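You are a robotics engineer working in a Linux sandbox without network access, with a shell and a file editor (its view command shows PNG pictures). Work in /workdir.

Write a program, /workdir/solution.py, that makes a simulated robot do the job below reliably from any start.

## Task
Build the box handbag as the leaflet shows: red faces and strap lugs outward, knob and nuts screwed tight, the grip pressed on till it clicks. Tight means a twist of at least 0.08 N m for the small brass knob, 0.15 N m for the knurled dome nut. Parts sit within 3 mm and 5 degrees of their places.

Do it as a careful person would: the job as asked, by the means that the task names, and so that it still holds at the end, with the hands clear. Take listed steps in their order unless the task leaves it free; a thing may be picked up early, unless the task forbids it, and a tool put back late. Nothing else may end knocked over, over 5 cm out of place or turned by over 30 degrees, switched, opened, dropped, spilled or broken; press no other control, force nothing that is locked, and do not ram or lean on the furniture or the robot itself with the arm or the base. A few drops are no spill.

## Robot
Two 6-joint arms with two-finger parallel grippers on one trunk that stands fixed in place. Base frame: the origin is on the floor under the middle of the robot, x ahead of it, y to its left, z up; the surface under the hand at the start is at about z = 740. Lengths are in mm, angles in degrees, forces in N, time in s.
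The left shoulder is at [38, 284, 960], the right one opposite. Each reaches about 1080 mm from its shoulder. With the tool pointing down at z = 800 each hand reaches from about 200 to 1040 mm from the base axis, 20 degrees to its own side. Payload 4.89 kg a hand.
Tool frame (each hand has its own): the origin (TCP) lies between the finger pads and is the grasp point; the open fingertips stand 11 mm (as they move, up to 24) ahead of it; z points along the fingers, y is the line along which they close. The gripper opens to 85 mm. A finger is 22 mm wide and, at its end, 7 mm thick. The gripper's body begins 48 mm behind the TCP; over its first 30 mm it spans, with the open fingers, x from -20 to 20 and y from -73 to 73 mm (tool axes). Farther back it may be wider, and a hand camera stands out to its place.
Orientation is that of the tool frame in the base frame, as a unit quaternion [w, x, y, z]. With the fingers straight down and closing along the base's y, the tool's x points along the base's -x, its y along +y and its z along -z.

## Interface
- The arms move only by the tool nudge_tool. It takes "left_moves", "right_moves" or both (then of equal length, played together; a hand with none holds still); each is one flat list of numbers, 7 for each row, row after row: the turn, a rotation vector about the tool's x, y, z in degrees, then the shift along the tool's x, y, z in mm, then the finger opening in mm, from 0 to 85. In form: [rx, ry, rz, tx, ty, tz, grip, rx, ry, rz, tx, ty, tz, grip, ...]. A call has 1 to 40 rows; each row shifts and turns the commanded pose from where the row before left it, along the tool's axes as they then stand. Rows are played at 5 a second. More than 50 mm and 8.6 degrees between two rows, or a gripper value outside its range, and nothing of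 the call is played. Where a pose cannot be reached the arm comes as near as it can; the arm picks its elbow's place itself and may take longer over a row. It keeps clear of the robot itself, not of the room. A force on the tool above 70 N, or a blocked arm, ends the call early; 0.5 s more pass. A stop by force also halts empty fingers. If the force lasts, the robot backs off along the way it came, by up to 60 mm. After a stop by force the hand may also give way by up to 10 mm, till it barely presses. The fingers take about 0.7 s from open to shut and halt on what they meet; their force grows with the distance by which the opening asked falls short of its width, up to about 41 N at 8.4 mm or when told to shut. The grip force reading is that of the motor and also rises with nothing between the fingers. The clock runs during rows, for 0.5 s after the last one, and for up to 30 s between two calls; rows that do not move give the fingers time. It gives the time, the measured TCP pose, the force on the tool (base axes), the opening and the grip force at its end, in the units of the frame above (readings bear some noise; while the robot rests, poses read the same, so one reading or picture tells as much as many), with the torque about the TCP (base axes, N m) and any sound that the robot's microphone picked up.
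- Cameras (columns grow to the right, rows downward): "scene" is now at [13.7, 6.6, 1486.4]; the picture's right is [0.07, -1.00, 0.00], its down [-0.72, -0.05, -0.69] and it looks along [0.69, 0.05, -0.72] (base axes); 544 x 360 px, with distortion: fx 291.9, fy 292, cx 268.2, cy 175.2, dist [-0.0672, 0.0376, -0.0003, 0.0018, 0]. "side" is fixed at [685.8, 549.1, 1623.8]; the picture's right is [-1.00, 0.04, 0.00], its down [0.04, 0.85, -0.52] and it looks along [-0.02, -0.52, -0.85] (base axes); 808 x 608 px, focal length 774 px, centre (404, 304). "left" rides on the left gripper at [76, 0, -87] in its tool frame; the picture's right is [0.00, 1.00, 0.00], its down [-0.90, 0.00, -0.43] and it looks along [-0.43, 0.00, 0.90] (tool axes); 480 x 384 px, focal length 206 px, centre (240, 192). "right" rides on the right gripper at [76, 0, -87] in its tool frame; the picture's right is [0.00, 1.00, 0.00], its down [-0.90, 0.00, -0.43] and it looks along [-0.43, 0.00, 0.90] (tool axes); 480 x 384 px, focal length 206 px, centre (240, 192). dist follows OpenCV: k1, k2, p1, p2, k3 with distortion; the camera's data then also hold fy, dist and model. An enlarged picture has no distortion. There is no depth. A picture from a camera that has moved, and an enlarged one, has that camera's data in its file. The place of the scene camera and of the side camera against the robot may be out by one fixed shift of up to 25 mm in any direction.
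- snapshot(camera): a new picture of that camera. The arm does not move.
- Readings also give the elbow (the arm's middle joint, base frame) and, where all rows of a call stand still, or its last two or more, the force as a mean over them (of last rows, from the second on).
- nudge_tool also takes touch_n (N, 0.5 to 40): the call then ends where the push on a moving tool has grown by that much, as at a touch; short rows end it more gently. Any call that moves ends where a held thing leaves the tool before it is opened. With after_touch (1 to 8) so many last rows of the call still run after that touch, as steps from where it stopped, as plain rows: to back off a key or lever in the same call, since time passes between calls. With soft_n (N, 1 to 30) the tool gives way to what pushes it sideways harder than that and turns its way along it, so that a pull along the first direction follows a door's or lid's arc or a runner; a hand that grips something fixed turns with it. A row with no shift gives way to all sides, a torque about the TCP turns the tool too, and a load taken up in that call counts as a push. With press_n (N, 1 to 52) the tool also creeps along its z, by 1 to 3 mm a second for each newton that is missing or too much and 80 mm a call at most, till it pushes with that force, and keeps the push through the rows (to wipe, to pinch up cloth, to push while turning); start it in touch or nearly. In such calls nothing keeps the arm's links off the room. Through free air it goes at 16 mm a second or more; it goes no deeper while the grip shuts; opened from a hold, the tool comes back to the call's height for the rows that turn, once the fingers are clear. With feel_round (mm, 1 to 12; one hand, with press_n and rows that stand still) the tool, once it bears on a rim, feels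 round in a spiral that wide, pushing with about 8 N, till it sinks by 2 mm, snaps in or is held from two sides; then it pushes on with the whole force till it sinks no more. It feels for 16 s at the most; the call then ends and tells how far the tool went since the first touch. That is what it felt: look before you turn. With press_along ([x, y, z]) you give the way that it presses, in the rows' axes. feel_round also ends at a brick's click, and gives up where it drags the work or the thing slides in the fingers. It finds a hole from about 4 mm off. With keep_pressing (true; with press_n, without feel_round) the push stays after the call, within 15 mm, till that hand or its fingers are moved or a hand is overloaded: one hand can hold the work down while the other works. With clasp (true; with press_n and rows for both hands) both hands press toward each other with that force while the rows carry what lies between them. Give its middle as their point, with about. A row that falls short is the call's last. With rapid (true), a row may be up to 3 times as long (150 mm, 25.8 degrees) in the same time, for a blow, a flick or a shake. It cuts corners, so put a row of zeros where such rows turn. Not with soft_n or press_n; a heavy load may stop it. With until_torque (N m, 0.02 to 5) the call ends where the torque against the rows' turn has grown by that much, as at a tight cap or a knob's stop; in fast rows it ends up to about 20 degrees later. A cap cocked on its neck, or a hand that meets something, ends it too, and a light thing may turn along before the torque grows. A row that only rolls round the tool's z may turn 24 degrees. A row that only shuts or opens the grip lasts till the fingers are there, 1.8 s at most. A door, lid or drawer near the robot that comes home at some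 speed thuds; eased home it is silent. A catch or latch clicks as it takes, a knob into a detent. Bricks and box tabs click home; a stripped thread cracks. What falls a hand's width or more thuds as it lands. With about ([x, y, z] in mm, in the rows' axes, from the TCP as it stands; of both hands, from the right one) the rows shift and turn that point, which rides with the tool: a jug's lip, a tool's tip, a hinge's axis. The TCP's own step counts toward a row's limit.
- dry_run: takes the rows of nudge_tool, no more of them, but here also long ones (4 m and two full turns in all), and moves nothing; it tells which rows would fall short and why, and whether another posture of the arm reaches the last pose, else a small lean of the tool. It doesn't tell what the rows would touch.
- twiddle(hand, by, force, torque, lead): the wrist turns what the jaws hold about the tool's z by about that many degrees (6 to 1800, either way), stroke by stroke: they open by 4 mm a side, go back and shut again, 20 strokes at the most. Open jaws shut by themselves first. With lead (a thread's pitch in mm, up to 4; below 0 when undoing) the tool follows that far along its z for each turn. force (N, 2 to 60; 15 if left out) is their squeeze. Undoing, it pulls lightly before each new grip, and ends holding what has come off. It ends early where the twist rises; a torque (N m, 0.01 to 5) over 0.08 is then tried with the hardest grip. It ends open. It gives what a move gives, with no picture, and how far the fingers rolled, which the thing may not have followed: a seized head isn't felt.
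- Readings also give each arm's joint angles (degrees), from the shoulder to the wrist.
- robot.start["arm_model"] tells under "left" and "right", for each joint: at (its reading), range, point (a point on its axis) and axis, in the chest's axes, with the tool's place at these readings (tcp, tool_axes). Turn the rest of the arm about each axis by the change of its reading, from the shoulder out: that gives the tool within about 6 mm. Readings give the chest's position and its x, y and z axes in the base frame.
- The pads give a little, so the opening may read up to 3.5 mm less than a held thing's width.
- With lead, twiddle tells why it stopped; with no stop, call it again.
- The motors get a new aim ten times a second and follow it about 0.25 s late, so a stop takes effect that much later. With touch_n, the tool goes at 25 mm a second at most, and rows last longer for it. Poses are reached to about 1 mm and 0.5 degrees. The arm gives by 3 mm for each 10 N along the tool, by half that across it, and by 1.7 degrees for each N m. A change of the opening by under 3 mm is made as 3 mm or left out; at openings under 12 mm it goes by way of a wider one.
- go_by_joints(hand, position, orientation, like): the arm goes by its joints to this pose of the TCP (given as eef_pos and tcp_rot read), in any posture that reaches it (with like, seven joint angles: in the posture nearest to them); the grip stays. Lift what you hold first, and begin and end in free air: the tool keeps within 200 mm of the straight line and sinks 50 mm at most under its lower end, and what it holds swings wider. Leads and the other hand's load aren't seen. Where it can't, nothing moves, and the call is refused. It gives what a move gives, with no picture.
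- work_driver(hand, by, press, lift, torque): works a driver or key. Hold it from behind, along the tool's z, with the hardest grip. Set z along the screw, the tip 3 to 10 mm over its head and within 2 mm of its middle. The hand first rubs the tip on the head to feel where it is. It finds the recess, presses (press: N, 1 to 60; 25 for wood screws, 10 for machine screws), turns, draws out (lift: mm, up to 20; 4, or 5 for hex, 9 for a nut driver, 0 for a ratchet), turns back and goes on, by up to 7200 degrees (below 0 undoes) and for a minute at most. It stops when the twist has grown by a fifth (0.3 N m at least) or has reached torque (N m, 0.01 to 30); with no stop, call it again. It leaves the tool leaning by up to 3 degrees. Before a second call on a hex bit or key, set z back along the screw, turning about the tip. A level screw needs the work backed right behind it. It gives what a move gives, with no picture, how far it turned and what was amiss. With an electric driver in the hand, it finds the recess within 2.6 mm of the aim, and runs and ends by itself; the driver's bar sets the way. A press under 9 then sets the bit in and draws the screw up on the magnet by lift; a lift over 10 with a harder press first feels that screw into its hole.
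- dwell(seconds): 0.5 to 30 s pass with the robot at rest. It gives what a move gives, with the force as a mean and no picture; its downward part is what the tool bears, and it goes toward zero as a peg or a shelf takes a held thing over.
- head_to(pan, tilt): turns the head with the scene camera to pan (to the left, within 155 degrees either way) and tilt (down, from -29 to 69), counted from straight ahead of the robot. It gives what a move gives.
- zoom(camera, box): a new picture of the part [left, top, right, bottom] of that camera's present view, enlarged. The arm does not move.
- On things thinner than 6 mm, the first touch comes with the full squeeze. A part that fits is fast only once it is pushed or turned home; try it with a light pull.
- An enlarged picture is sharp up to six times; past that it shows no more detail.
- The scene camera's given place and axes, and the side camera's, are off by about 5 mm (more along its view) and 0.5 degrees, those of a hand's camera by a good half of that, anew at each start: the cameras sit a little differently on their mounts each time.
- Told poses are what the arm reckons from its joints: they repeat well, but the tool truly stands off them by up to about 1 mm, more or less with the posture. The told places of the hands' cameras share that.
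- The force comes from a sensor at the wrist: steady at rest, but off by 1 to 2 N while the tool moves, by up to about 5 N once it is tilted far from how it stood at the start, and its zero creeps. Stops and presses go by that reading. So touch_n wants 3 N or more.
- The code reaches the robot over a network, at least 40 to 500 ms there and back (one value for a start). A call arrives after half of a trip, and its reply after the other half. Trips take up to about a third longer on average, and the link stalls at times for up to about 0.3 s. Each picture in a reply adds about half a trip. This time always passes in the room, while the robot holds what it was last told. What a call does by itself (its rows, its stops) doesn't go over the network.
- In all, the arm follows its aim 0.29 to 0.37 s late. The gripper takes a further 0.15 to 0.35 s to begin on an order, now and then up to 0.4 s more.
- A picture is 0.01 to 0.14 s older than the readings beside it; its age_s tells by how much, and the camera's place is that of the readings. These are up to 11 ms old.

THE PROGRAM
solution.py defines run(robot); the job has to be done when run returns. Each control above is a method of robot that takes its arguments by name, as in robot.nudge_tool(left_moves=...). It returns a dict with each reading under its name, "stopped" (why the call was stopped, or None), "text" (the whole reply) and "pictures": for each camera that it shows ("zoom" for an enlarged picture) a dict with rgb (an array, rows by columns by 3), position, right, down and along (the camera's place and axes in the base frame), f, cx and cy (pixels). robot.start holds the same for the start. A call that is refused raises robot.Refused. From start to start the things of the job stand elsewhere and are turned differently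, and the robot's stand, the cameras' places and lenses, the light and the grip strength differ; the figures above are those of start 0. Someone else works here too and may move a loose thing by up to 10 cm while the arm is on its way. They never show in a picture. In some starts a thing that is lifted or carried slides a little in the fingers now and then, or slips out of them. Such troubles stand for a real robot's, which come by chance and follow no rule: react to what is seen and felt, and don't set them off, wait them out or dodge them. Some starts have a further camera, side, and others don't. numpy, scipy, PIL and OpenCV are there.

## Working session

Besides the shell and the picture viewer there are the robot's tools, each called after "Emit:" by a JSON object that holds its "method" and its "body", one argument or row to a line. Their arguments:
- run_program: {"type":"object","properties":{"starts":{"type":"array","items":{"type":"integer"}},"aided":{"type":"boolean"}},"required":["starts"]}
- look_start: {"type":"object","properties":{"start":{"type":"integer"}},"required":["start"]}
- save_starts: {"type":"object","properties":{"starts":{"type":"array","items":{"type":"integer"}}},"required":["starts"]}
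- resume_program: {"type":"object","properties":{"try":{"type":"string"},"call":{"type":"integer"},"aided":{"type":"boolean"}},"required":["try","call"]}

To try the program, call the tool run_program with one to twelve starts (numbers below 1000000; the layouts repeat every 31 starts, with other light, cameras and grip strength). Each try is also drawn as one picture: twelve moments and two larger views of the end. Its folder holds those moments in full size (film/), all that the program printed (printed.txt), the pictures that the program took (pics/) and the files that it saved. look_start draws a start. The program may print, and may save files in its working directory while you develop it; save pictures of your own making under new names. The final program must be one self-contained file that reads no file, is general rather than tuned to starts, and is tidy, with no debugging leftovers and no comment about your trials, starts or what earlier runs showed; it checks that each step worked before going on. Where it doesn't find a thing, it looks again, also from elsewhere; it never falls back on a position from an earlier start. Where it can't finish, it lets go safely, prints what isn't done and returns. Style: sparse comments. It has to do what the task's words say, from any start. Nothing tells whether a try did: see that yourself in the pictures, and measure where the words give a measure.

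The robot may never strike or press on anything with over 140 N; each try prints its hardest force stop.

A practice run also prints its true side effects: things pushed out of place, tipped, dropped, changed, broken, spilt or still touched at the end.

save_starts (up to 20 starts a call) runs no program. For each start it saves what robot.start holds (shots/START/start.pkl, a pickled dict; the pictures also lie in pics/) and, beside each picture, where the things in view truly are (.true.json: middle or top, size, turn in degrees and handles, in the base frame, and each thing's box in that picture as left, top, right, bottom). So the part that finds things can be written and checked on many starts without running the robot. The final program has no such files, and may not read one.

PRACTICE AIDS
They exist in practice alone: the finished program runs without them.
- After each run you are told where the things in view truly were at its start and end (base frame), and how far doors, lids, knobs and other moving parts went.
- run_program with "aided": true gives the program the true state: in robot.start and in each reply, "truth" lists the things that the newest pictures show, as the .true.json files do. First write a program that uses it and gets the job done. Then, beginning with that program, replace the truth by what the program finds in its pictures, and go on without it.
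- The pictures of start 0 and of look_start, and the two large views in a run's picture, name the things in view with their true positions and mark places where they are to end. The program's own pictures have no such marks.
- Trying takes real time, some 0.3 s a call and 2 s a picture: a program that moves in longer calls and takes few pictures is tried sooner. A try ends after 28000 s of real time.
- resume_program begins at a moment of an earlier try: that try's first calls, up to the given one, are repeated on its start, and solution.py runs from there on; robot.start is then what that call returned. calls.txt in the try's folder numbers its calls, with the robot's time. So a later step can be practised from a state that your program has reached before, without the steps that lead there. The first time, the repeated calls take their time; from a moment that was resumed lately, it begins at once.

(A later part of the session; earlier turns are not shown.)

```bash
cd /workdir; for s in 4 7 9 11; do echo "=== $s"; dev/brief.sh 023_start$s 230; done
```

```text
=== 4
[81 127] STOCK FIT9 490s missing [] badge[647,200,787]t1 divider[695,200,783]t0 pocket[747,200,787]t2 handle[462,-171,779]t0 rim[740,-300,761]t0 top[656,-322,758]t0 end[597,250,790]t0 end[838,-52,766]t88 grip[543,-37,757]t0 lug[55
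[81 127] end: takeR i:T h0.85(0,0.1,0.3,0.4,-0.1) put_downR
[96 204] end: takeL i:T h0.69(-0.7,0.2,0,0.4,0) mountL h0.8(-0.6,0.1,0,0.6,0) v105.1 v105.2 v105.3 v-0.3 s:T
[128 266] end: takeR i:T h0.69(-0.1,0.1,-0.2,0.1,-0.1) put_downR
[143 308] end: takeR i:T h0.83(0.3,0.1,-0.1,0.1,0) mountR h0.81(0.4,0.1,-0.1,0,0) v0.1 s:T
[168 360] divider: takeL i:T h0.92(0.2,-0.1,-0.4,0,0) mountL h0.86(-0.2,-0.3,-0.4,0,0) v-0.1 s:T
[195 417] badge: takeL i:T h0.79(0.2,-0.1,0.4,0,-0.1) mountL h0.76(-0.3,0,0.4,0,-0.1) v-0.0 s:T
[222 469] pocket: takeL i:T h0.82(0.1,0.1,0,0,0.2) mountL h0.82(0,-0.4,0,0,0.2) v-0.2 s:T
[248 519] rim: takeR i:T h0.84(0.2,0.2,0.5,0.4,0.2) mountR h0.77(0.1,-0.4,0.5,-0.9,0.2) v0.0 s:T
[275 576] top: takeR i:T h0.88(-0.3,0,0.4,0,-0.1) mountR h0.87(0,0,0.4,0,-0.1) v-0.7 s:T
[299 628] knob: takeR i:T h0.3(-0.9,0.3,0.3,0,0) mountR h0.68(-0.3,0,0.3,0,0) v3.7 t0.7 t0.3 s:T
[348 857] lug: takeL i:T h0.8(-1.4,-0.2,0.7,0,0.1) mountL h0.81(-1.5,-0.2,0.7,0,0.1) v15.5 v15.1 v15.2 v15.4 v-0.2 s:T y-0.0
[382 922] lug: takeR i:T h0.81(0.2,0.1,0.2,0,0) mountR h0.78(0.2,0,0.2,0,0) v0.0 s:T y-0.4 y-0.2
[408 973] collar: takeR i:T h0.77(0,0,0.1,0,0.1) put_downR
[422 1009] collar: takeL i:T h0.83(-0.4,-0.1,-0.3,0,0.1) mountL h0.82(-0.4,-0.1,-0.3,0,0.1) v-0.3 s:T y-0.1 y-4.3 y-5.0 y-0.3 STRAIGHTEN
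[460 1085] collar: takeR i:T h0.78(-0.4,0,0.3,0,-0.3) mountR h0.8(-0.4,0,0.3,0,-0.3) v-0.1 s:T y-0.4 y0.2
[485 1129] handle: takeR i:T h0.74(0.2,0,0.1,0,-0.1) mountR h0.74(0.5,0,0.1,0,-0.1) v-0.2 s:T y0.2 y0.0
[509 1180] nut: takeL i:T h0.78(-1.1,-0.1,0.1,0,0) mountL h0.8(-1.0,-0.1,0.1,0,0) v6.0 t1.4 t0.5 s:T y-0.2 y-0.1
[598 1494] nut: takeR i:T h0.78(-1.0,0.1,0.4,0,0) mountR h0.79(-0.9,0,0.4,0,0) v5.9 t0.9 t0.4 s:T y-2.3 y-0.5 y-2.7 y-2.3 y-2.3 y-2.1
[716 1875] !! a lug stands askew
[716 1875] grip: takeR i:T h0.85(0.1,0,-0.1,0,-0.1) mountR h0.79(0.7,0,-0.1,0,-0.1) v1.9 s:T y-1.7 y-0.1
[744 1934] !! The handbag is built.
=== 7
[78 92] STOCK FIT9 484s missing ['nut'] badge[646,151,787]t2 divider[695,151,783]t0 pocket[746,150,787]t2 handle[549,-374,779]t0 rim[758,-423,758]t9 top[651,-350,758]t0 end[500,169,790]t0 end[466,-15,790]t0 grip[546,-118,757]t0 lu
[104 151] STOCK FIT10 59s missing ['nut'] badge[645,150,787]t1 divider[695,150,783]t0 pocket[746,151,787]t2 handle[549,-374,779]t0 rim[758,-423,758]t9 top[649,-350,758]t0 end[500,169,790]t0 end[465,-15,790]t0 grip[546,-119,757]t0 
[136 229] STOCK FIT11 30s missing ['nut'] badge[646,150,787]t1 divider[695,150,783]t0 pocket[746,151,787]t2 handle[549,-374,779]t0 rim[758,-423,758]t9 top[649,-350,758]t0 end[500,169,790]t0 end[465,-15,790]t0 grip[546,-118,757]t0 
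[136 229] end: takeR i:T h0.82(0.2,-0.1,-0.3,-0.5,0.2) mountR h0.81(0.2,0,-0.3,-0.5,0.2) v105.8 v105.6 v0.2 s:T
[165 310] end: takeL i:T h0.82(1.0,0.3,0.4,0.6,0.1) mountL h0.82(0.9,0.3,0.4,0.5,0.1) v105.6 v105.6 v105.5 v105.7 v105.6 v0.1 s:T
[203 383] divider: takeL i:T h0.8(0.3,0,-0.1,0,0.1)
[214 403] !! practice drop divider
[215 405] !! the divider slipped (practice)
[215 405] survey:
[253 437] STOCK FIT53 24s missing [] badge[647,151,787]t1 pocket[747,150,787]t1 handle[549,-375,779]t0 rim[759,-423,758]t9 top[648,-350,758]t0 grip[547,-118,757]t0 lug[550,-181,759]t0 lug[549,-19,759]t0 nut[463,-241,759]t0 knob[47
[253 437] divider: takeR i:T h0.87(0.8,0,0,0,0) mountR h0.93(0.7,0.1,0,0,0) v1.2 s:T
[279 498] badge: takeL i:T h0.72(0.9,-0.2,0.4,0,0.2) mountL h0.84(0.9,0.1,0.4,0,0.2) v-0.0 s:T
[307 546] pocket: takeL i:T h0.76(-0.6,0.1,-0.3,0,-0.1) mountL h0.82(-0.9,0.3,-0.3,0,-0.1) v0.2 s:T
[334 589] rim: takeR i:T h0.83(0.9,0.2,0.9,0.4,0.2) mountR h0.76(0.5,-0.4,0.9,-0.8,0.2) v0.2 s:T
[361 637] top: takeR i:T h0.84(0.4,0,0.2,0,0) mountR h0.83(0.5,0.1,0.2,0,0) v-0.5 s:T
[384 678] knob: takeR i:T
[393 699] !! the fingers missed the knob
[393 699] survey:
[432 736] STOCK FIT140 9s missing ['nut'] handle[549,-375,779]t0 grip[547,-119,757]t0 lug[550,-181,759]t0 lug[550,-19,759]t0 nut[463,-241,759]t0 knob[472,-130,757]t0 collar[769,-188,754]t0 collar[491,-88,754]t0
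[458 775] STOCK FIT141 20s missing ['nut'] handle[549,-375,779]t0 grip[546,-119,757]t0 lug[549,-181,759]t0 lug[549,-19,759]t0 nut[463,-241,759]t0 knob[473,-130,757]t0 collar[768,-189,754]t0 collar[490,-88,754]t0
[490 845] STOCK FIT142 41s missing ['nut'] handle[549,-375,779]t0 grip[546,-119,757]t0 lug[549,-181,759]t0 lug[549,-19,759]t0 nut[463,-240,759]t0 knob[473,-130,757]t0 collar[768,-189,754]t0 collar[490,-88,754]t0
[490 845] knob: takeR i:T
[499 890] !! the fingers missed the knob
[499 890] survey:
[538 926] STOCK FIT149 33s missing ['nut'] handle[549,-375,779]t0 grip[547,-118,757]t0 lug[549,-181,759]t0 lug[549,-19,759]t0 nut[463,-241,759]t0 knob[472,-131,757]t0 collar[769,-188,754]t0 collar[491,-88,754]t0
[564 977] STOCK FIT150 23s missing ['nut'] handle[549,-375,779]t0 grip[547,-119,757]t0 lug[549,-181,759]t0 lug[549,-19,759]t0 nut[463,-240,759]t0 knob[472,-131,757]t0 collar[768,-189,754]t0 collar[490,-88,754]t0
[597 1051] STOCK FIT151 20s missing ['nut'] handle[549,-375,779]t0 grip[546,-119,757]t0 lug[549,-181,759]t0 lug[549,-19,759]t0 nut[463,-240,759]t0 knob[472,-131,757]t0 collar[769,-189,754]t0 collar[490,-88,754]t0
[597 1051] knob: takeR i:T
[606 1092] !! the fingers missed the knob
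[606 1092] survey:
[645 1126] STOCK FIT158 14s missing ['nut'] handle[549,-375,779]t0 grip[546,-118,757]t0 lug[549,-181,759]t0 lug[549,-19,759]t0 nut[463,-241,759]t0 knob[471,-130,757]t0 collar[769,-189,754]t0 collar[490,-88,754]t0
[671 1172] STOCK FIT159 14s missing ['nut'] handle[549,-375,779]t0 grip[546,-119,757]t0 lug[549,-181,759]t0 lug[549,-19,759]t0 nut[463,-241,760]t0 knob[471,-130,757]t0 collar[768,-189,754]t0 collar[490,-88,754]t0
[703 1236] STOCK FIT160 18s missing ['nut'] handle[549,-375,779]t0 grip[546,-119,757]t0 lug[549,-181,759]t0 lug[549,-19,759]t0 nut[463,-240,759]t0 knob[471,-130,757]t0 collar[768,-189,754]t0 collar[490,-88,754]t0
[703 1236] knob: takeR i:T
[712 1275] !! the fingers missed the knob
  File "solution.py", line 1973, in build
  File "solution.py", line 2073, in g
  File "solution.py", line 1945, in advance
  File "solution.py", line 2073, in g
  File "solution.py", line 1604, in take
  File "solution.py", line 1595, in close_on
  File "solution.py", line 2131, in run
  File "solution.py", line 1989, in run
  File "solution.py", line 1977, in build
  File "solution.py", line 2026, in print
    if len(SAID) > 18 or SAID.count(SAID[-1]) > 3 and 'slipped' not in SAID[-1] or SPY.clock > 4500: raise RuntimeError('debug cap')
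RuntimeError: debug cap
=== 9
[81 99] STOCK FIT9 431s missing [] badge[647,201,787]t1 divider[696,201,783]t0 pocket[747,201,787]t2 handle[511,-312,779]t0 rim[776,-283,757]t4 top[650,-300,758]t0 end[464,232,790]t0 end[595,267,790]t0 grip[506,18,757]t0 lug[550,-
[81 99] end: takeL i:T h0.79(-0.3,0.1,0.4,0,0.2) mountL h0.81(-0.1,0.1,0.4,-0.1,0.2) v-0.2 s:T
[106 174] end: takeL i:T h0.75(0,0.1,0.2,0.2,-0.1) mountL h0.86(0.7,0.2,3.2,0.1,-0.3) v0.7 s:T
[131 221] divider: takeL i:T h0.9(0.4,-0.1,0,0,0.1) mountL h0.85(0,0.1,0,0,0.1) v-0.1 s:T
[157 263] badge: takeL i:T h0.87(0.8,-0.3,0.3,0,-0.1)
[168 282] !! practice drop badge
[169 284] !! the badge slipped (practice)
[169 284] survey:
[207 316] STOCK FIT68 19s missing ['knob'] pocket[747,201,787]t1 handle[511,-312,779]t0 rim[776,-283,757]t4 top[649,-300,758]t0 grip[506,18,757]t0 lug[550,-130,759]t0 lug[550,32,759]t0 nut[448,-131,749]t0 nut[644,-190,758]t0 colla
[228 356] STOCK FIT69 6s missing ['knob'] pocket[747,201,787]t1 handle[511,-312,779]t0 rim[776,-283,757]t4 top[650,-300,758]t0 grip[506,18,757]t0 lug[550,-131,759]t0 lug[550,32,759]t0 nut[448,-131,749]t0 nut[644,-189,758]t0 collar
[260 414] STOCK FIT70 28s missing ['knob'] pocket[747,201,787]t1 handle[511,-312,779]t0 rim[776,-283,757]t4 top[650,-300,758]t0 grip[506,18,757]t0 lug[550,-130,759]t1 lug[550,32,759]t0 nut[448,-131,749]t0 nut[644,-189,758]t0 colla
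[260 414] badge: RESCUE takeR i:T h0.54(-0.4,0.1,1.9,0,-1.9)
[270 457] !! the badge slipped out of the fingers
[270 457] survey:
[309 493] STOCK FIT75 23s missing ['knob'] pocket[747,200,787]t1 handle[511,-312,779]t0 rim[776,-283,757]t4 top[649,-300,758]t0 grip[506,18,757]t0 lug[551,-131,759]t0 lug[550,32,759]t0 nut[448,-131,749]t0 nut[644,-189,758]t0 colla
[330 537] STOCK FIT76 6s missing ['knob'] pocket[747,201,787]t1 handle[511,-312,779]t0 rim[776,-283,757]t4 top[650,-301,758]t0 grip[506,18,757]t0 lug[550,-130,759]t2 lug[550,32,759]t0 nut[448,-131,749]t0 nut[644,-189,758]t0 collar
[362 594] STOCK FIT77 14s missing ['knob'] pocket[747,201,787]t1 handle[511,-312,779]t0 rim[776,-283,757]t4 top[650,-300,758]t0 grip[506,18,757]t0 lug[551,-131,759]t2 lug[550,32,759]t0 nut[448,-131,749]t0 nut[644,-189,758]t0 colla
[362 594] badge: RESCUE takeR i:T
[372 642] !! the fingers missed the badge
[372 642] survey:
[412 679] STOCK FIT80 7s missing ['knob'] pocket[747,201,787]t1 handle[511,-312,779]t0 rim[776,-283,757]t4 top[649,-300,758]t0 grip[506,18,757]t0 lug[550,-130,759]t1 lug[550,32,759]t0 nut[448,-131,749]t0 nut[644,-189,758]t0 collar
[433 707] STOCK FIT81 7s missing ['knob'] pocket[747,201,787]t1 handle[511,-312,779]t0 rim[776,-283,757]t4 top[650,-301,758]t0 grip[506,18,757]t0 lug[550,-130,759]t1 lug[550,32,759]t1 nut[448,-131,749]t0 nut[643,-189,758]t0 collar
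[465 766] STOCK FIT82 10s missing ['knob'] pocket[747,201,787]t1 handle[511,-312,779]t0 rim[776,-283,757]t4 top[650,-300,758]t0 grip[506,18,757]t0 lug[550,-131,759]t0 lug[550,32,759]t0 nut[448,-131,749]t0 nut[644,-189,758]t0 colla
[465 766] badge: RESCUE takeR i:T
[476 814] !! the fingers missed the badge
[476 814] survey:
[516 850] STOCK FIT85 4s missing ['knob'] pocket[747,200,787]t1 handle[511,-312,779]t0 rim[776,-283,757]t4 top[649,-300,758]t0 grip[506,18,757]t0 lug[550,-131,759]t1 lug[550,32,759]t0 nut[448,-131,749]t0 nut[644,-189,758]t0 collar
[537 876] STOCK FIT86 7s missing ['knob'] pocket[747,201,787]t1 handle[511,-312,779]t0 rim[776,-283,757]t4 top[650,-301,758]t0 grip[506,18,757]t0 lug[550,-131,759]t1 lug[550,32,759]t0 nut[448,-131,749]t0 nut[644,-189,758]t0 collar
[569 933] STOCK FIT87 13s missing ['knob'] pocket[747,201,787]t1 handle[511,-312,779]t0 rim[776,-283,757]t4 top[650,-300,758]t0 grip[506,18,757]t0 lug[550,-130,759]t2 lug[550,32,759]t0 nut[448,-131,749]t0 nut[644,-189,758]t0 colla
[569 933] badge: RESCUE takeR i:T
[580 980] !! the fingers missed the badge
[580 980] survey:
[620 1017] STOCK FIT90 6s missing ['knob'] pocket[747,201,787]t1 handle[511,-312,779]t0 rim[776,-283,757]t4 top[650,-300,758]t0 grip[506,18,757]t0 lug[550,-131,759]t0 lug[550,32,759]t0 nut[448,-131,749]t0 nut[644,-189,758]t0 colla
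[641 1046] STOCK FIT91 20s missing ['knob'] pocket[747,201,787]t1 handle[511,-312,779]t0 rim[776,-283,757]t4 top[650,-301,758]t0 grip[506,18,757]t0 lug[550,-131,759]t1 lug[550,32,759]t0 nut[448,-131,749]t0 nut[644,-189,758]t0 coll
[673 1110] STOCK FIT92 8s missing ['knob'] pocket[747,201,787]t1 handle[511,-312,779]t0 rim[776,-283,757]t4 top[650,-300,758]t0 grip[506,18,757]t0 lug[550,-131,759]t1 lug[550,32,759]t0 nut[448,-131,749]t0 nut[644,-189,758]t0 colla
[673 1110] badge: RESCUE takeR i:T
[683 1154] !! the fingers missed the badge
  File "solution.py", line 1973, in build
  File "solution.py", line 2073, in g
  File "solution.py", line 1945, in advance
  File "solution.py", line 2073, in g
  File "solution.py", line 1604, in take
  File "solution.py", line 1595, in close_on
  File "solution.py", line 2131, in run
  File "solution.py", line 1989, in run
  File "solution.py", line 1977, in build
  File "solution.py", line 2026, in print
    if len(SAID) > 18 or SAID.count(SAID[-1]) > 3 and 'slipped' not in SAID[-1] or SPY.clock > 4500: raise RuntimeError('debug cap')
RuntimeError: debug cap
=== 11
[81 122] STOCK FIT9 436s missing [] badge[647,250,787]t1 divider[696,250,783]t0 pocket[747,250,787]t2 handle[478,-242,779]t0 rim[802,-311,752]t7 top[649,-251,758]t0 end[473,208,790]t0 end[745,21,790]t0 grip[520,0,757]t0 lug[550,81
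[81 122] end: takeL i:T h0.79(-0.2,-0.1,0.4,-0.7,0) mountL h0.87(-0.2,-0.1,0.4,-0.6,0) v0.2 s:T
[106 202] end: takeL i:T h0.81(0.2,0.1,0.1,0.4,-0.1) mountL h0.82(0.2,0.2,0.1,0.2,-0.1) v-0.3 s:T
[131 259] divider: takeL i:T h0.81(0.1,0,0.3,0,-0.1) mountL h0.8(-0.1,0,0.3,0,-0.1) v-0.1 s:T
[157 308] badge: takeL i:T h0.79(1.2,-0.4,0.5,0,0.1) mountL h0.81(1.5,0,0.5,0,0.1) v-0.1 s:T
[183 356] pocket: takeL i:T h0.78(0.3,0.2,0.1,0,-0.1) mountL h0.79(0.4,0.2,0.1,0,-0.1) v-0.1 s:T
[210 406] rim: takeR i:T h0.81(-0.5,-0.3,-0.3,-0.3,-0.1) mountR h0.75(-0.3,0,-0.3,0.7,0) v0.4 s:T
[236 460] top: takeR i:T h0.87(-0.1,-0.1,0.4,0,-0.2) mountR h0.87(0.1,0,0.4,0,-0.2) v-1.1 s:T
[260 509] knob: takeR i:T h0.59(-0.1,-0.1,0,0,-0.1) put_downR
[274 542] knob: takeR i:T h0.69(-0.1,-0.1,0.2,0,0.3) mountR h0.67(-0.1,-0.1,0.2,0,0.3) v3.7 t0.6 t0.5 s:T
[323 758] lug: takeL i:T h0.85(0.3,-0.1,0.1,0,-0.2) mountL h0.8(0.3,0,0.1,0,-0.2) v15.2 v15.2 v15.2 v15.2 v15.3 v-0.4 s:T y0.3
[359 825] lug: takeR i:T h0.8(-0.5,-0.1,0,0,-0.2) mountR h0.82(-0.5,-0.1,0,0,-0.2) v15.0 v-0.5 s:T y-0.3 y0.1
[389 880] collar: takeR i:T h0.78(-0.1,-0.1,0.1,0,0.2) put_downR
[403 917] collar: takeL i:T h0.81(0.3,0,-0.3,0,0) mountL h0.8(0.2,0,-0.3,0,0) v0.0 s:T y0.3 y-0.3
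[429 965] collar: takeL i:F[([815,282,745],-157,180),([670,88,864],90,0)]
[433 976] collar: takeL i:T h0.83(0,0,0,0,0.2) mountL h0.84(0,0,0,0,0.2) v0.2 s:T y0.5 y0.7
[458 1021] handle: takeR i:T h0.76(0.1,0,-0.1,0,-0.1)
[469 1047] !! practice drop handle
[470 1050] !! the handle slipped (practice)
[470 1050] survey:
[509 1094] STOCK FIT244 9s missing [] grip[520,0,757]t0 nut[672,-153,758]t0 nut[449,-103,750]t0 handle[610,-30,779]t0
[509 1094] handle: RESCUE takeR i:T h0.32(-1.7,0.5,0.2,0,1.2) put_downR
[523 1158] handle: takeR
[527 1164] !! the handle is not where it was
[527 1164] survey:
[566 1209] STOCK FIT251 9s missing [] grip[520,0,757]t0 nut[672,-153,758]t0 nut[449,-103,750]t0 handle[574,-208,779]t0
[566 1209] handle: takeR i:T h0.75(-0.2,0.1,0.4,0,0) mountR h0.74(-0.1,-0.1,0.4,0,0) v0.1 s:T y0.7 y0.2
[589 1265] nut: takeR i:T h0.79(-0.1,-0.1,0,0,-0.2) put_downR
[603 1297] nut: takeR i:T h0.74(0.6,0,-0.3,0,0.1) put_downR
[617 1326] nut: takeR i:T h0.77(-0.8,0,0.3,0,-0.2) mountR h0.79(-0.8,-0.1,0.3,0,-0.2) v5.5 t1.0 t0.2 s:T y0.7 y3.5 y1.7 STRAIGHTEN
[707 1636] nut: takeR i:T h0.79(-0.7,-0.1,0,0,0) mountR h0.79(-0.6,-0.1,0,0,0) v5.9 t1.1 t0.4 s:F[([671,88,882],156,0),([670,-88,882],-113,0)]
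[795 1939] !! the nut does not sit in its place
[795 1939] survey:
[834 1988] STOCK FIT321 0s missing [] grip[520,0,757]t0 nut[670,-89,883]t0
[834 1988] nut: takeR i:T h0.72(-0.9,0,-0.2,0,-0.1) mountR
[844 2016] !! the nut slipped out of the fingers
[844 2016] survey:
[883 2062] STOCK FIT330 6s missing ['nut'] grip[520,0,757]t0
[905 2097] STOCK FIT331 18s missing ['nut'] grip[519,0,757]t0
[937 2178] STOCK FIT332 17s missing ['nut'] grip[519,0,757]t0
[937 2178] nut:
[937 2178] !! the nut was not found
[937 2178] survey:
[976 2251] STOCK FIT333 6s missing ['nut'] grip[519,0,757]t0
[997 2285] STOCK FIT334 12s missing ['nut'] grip[519,0,757]t0
[1029 2359] STOCK FIT335 24s missing ['nut'] grip[519,0,757]t0
[1029 2359] nut:
[1029 2359] !! the nut was not found
[1029 2359] survey:
[1068 2437] STOCK FIT336 10s missing ['nut'] grip[520,0,757]t0
[1089 2477] STOCK FIT337 16s missing ['nut'] grip[519,0,757]t0
[1121 2555] STOCK FIT338 17s missing ['nut'] grip[519,0,757]t0
[1121 2555] nut:
[1121 2555] !! the nut was not found
[1121 2555] survey:
[1160 2626] STOCK FIT339 11s missing ['nut'] grip[520,0,757]t0
[1181 2666] STOCK FIT340 13s missing ['nut'] grip[519,0,757]t0
[1213 2742] STOCK FIT341 18s missing ['nut'] grip[519,0,757]t0
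[1213 2742] nut:
[1213 2742] !! the nut was not found
  File "solution.py", line 1973, in build
  File "solution.py", line 2073, in g
  File "solution.py", line 1933, in advance
  File "solution.py", line 2131, in run
  File "solution.py", line 1989, in run
  File "solution.py", line 1977, in build
  File "solution.py", line 2026, in print
    if len(SAID) > 18 or SAID.count(SAID[-1]) > 3 and 'slipped' not in SAID[-1] or SPY.clock > 4500: raise RuntimeError('debug cap')
RuntimeError: debug cap
```

```bash
cd /workdir; ls; ls dev dev/src; wc -l dev/src/*.py; ls runs | tail -15
```

```text
__pycache__
dev
pics
runs
shots
solution.py
start0
tools_ls.py
dev:
ba.py
brief.sh
build.py
cal0.py
cal1.py
cal2.py
colours.pkl
dbg.py
det.py
drop.py
e1.py
e2.py
ed.py
fing.py
fing2.py
fix0.pkl
fix1.pkl
fix2.pkl
lib0.py
m1.py
m2.py
mock.py
mont.py
off.py
opt.py
opt2.py
ortho.py
prof.py
show.py
src
src_021
src_022
src_023
src_old1
sv.py
t_cal.py
t_cal2.py
why.py
x.py

dev/src:
10_geometry.py
20_shapes.py
30_vision.py
40_finding.py
50_arm.py
60_planning.py
70_job.py
   239 dev/src/10_geometry.py
   198 dev/src/20_shapes.py
   156 dev/src/30_vision.py
   258 dev/src/40_finding.py
   201 dev/src/50_arm.py
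   331 dev/src/60_planning.py
   610 dev/src/70_job.py
  1993 total
022_start2
022_start4
022_start5
022_start6
022_start8
023_start11
023_start12
023_start14
023_start15
023_start16
023_start18
023_start4
023_start5
023_start7
023_start9
```

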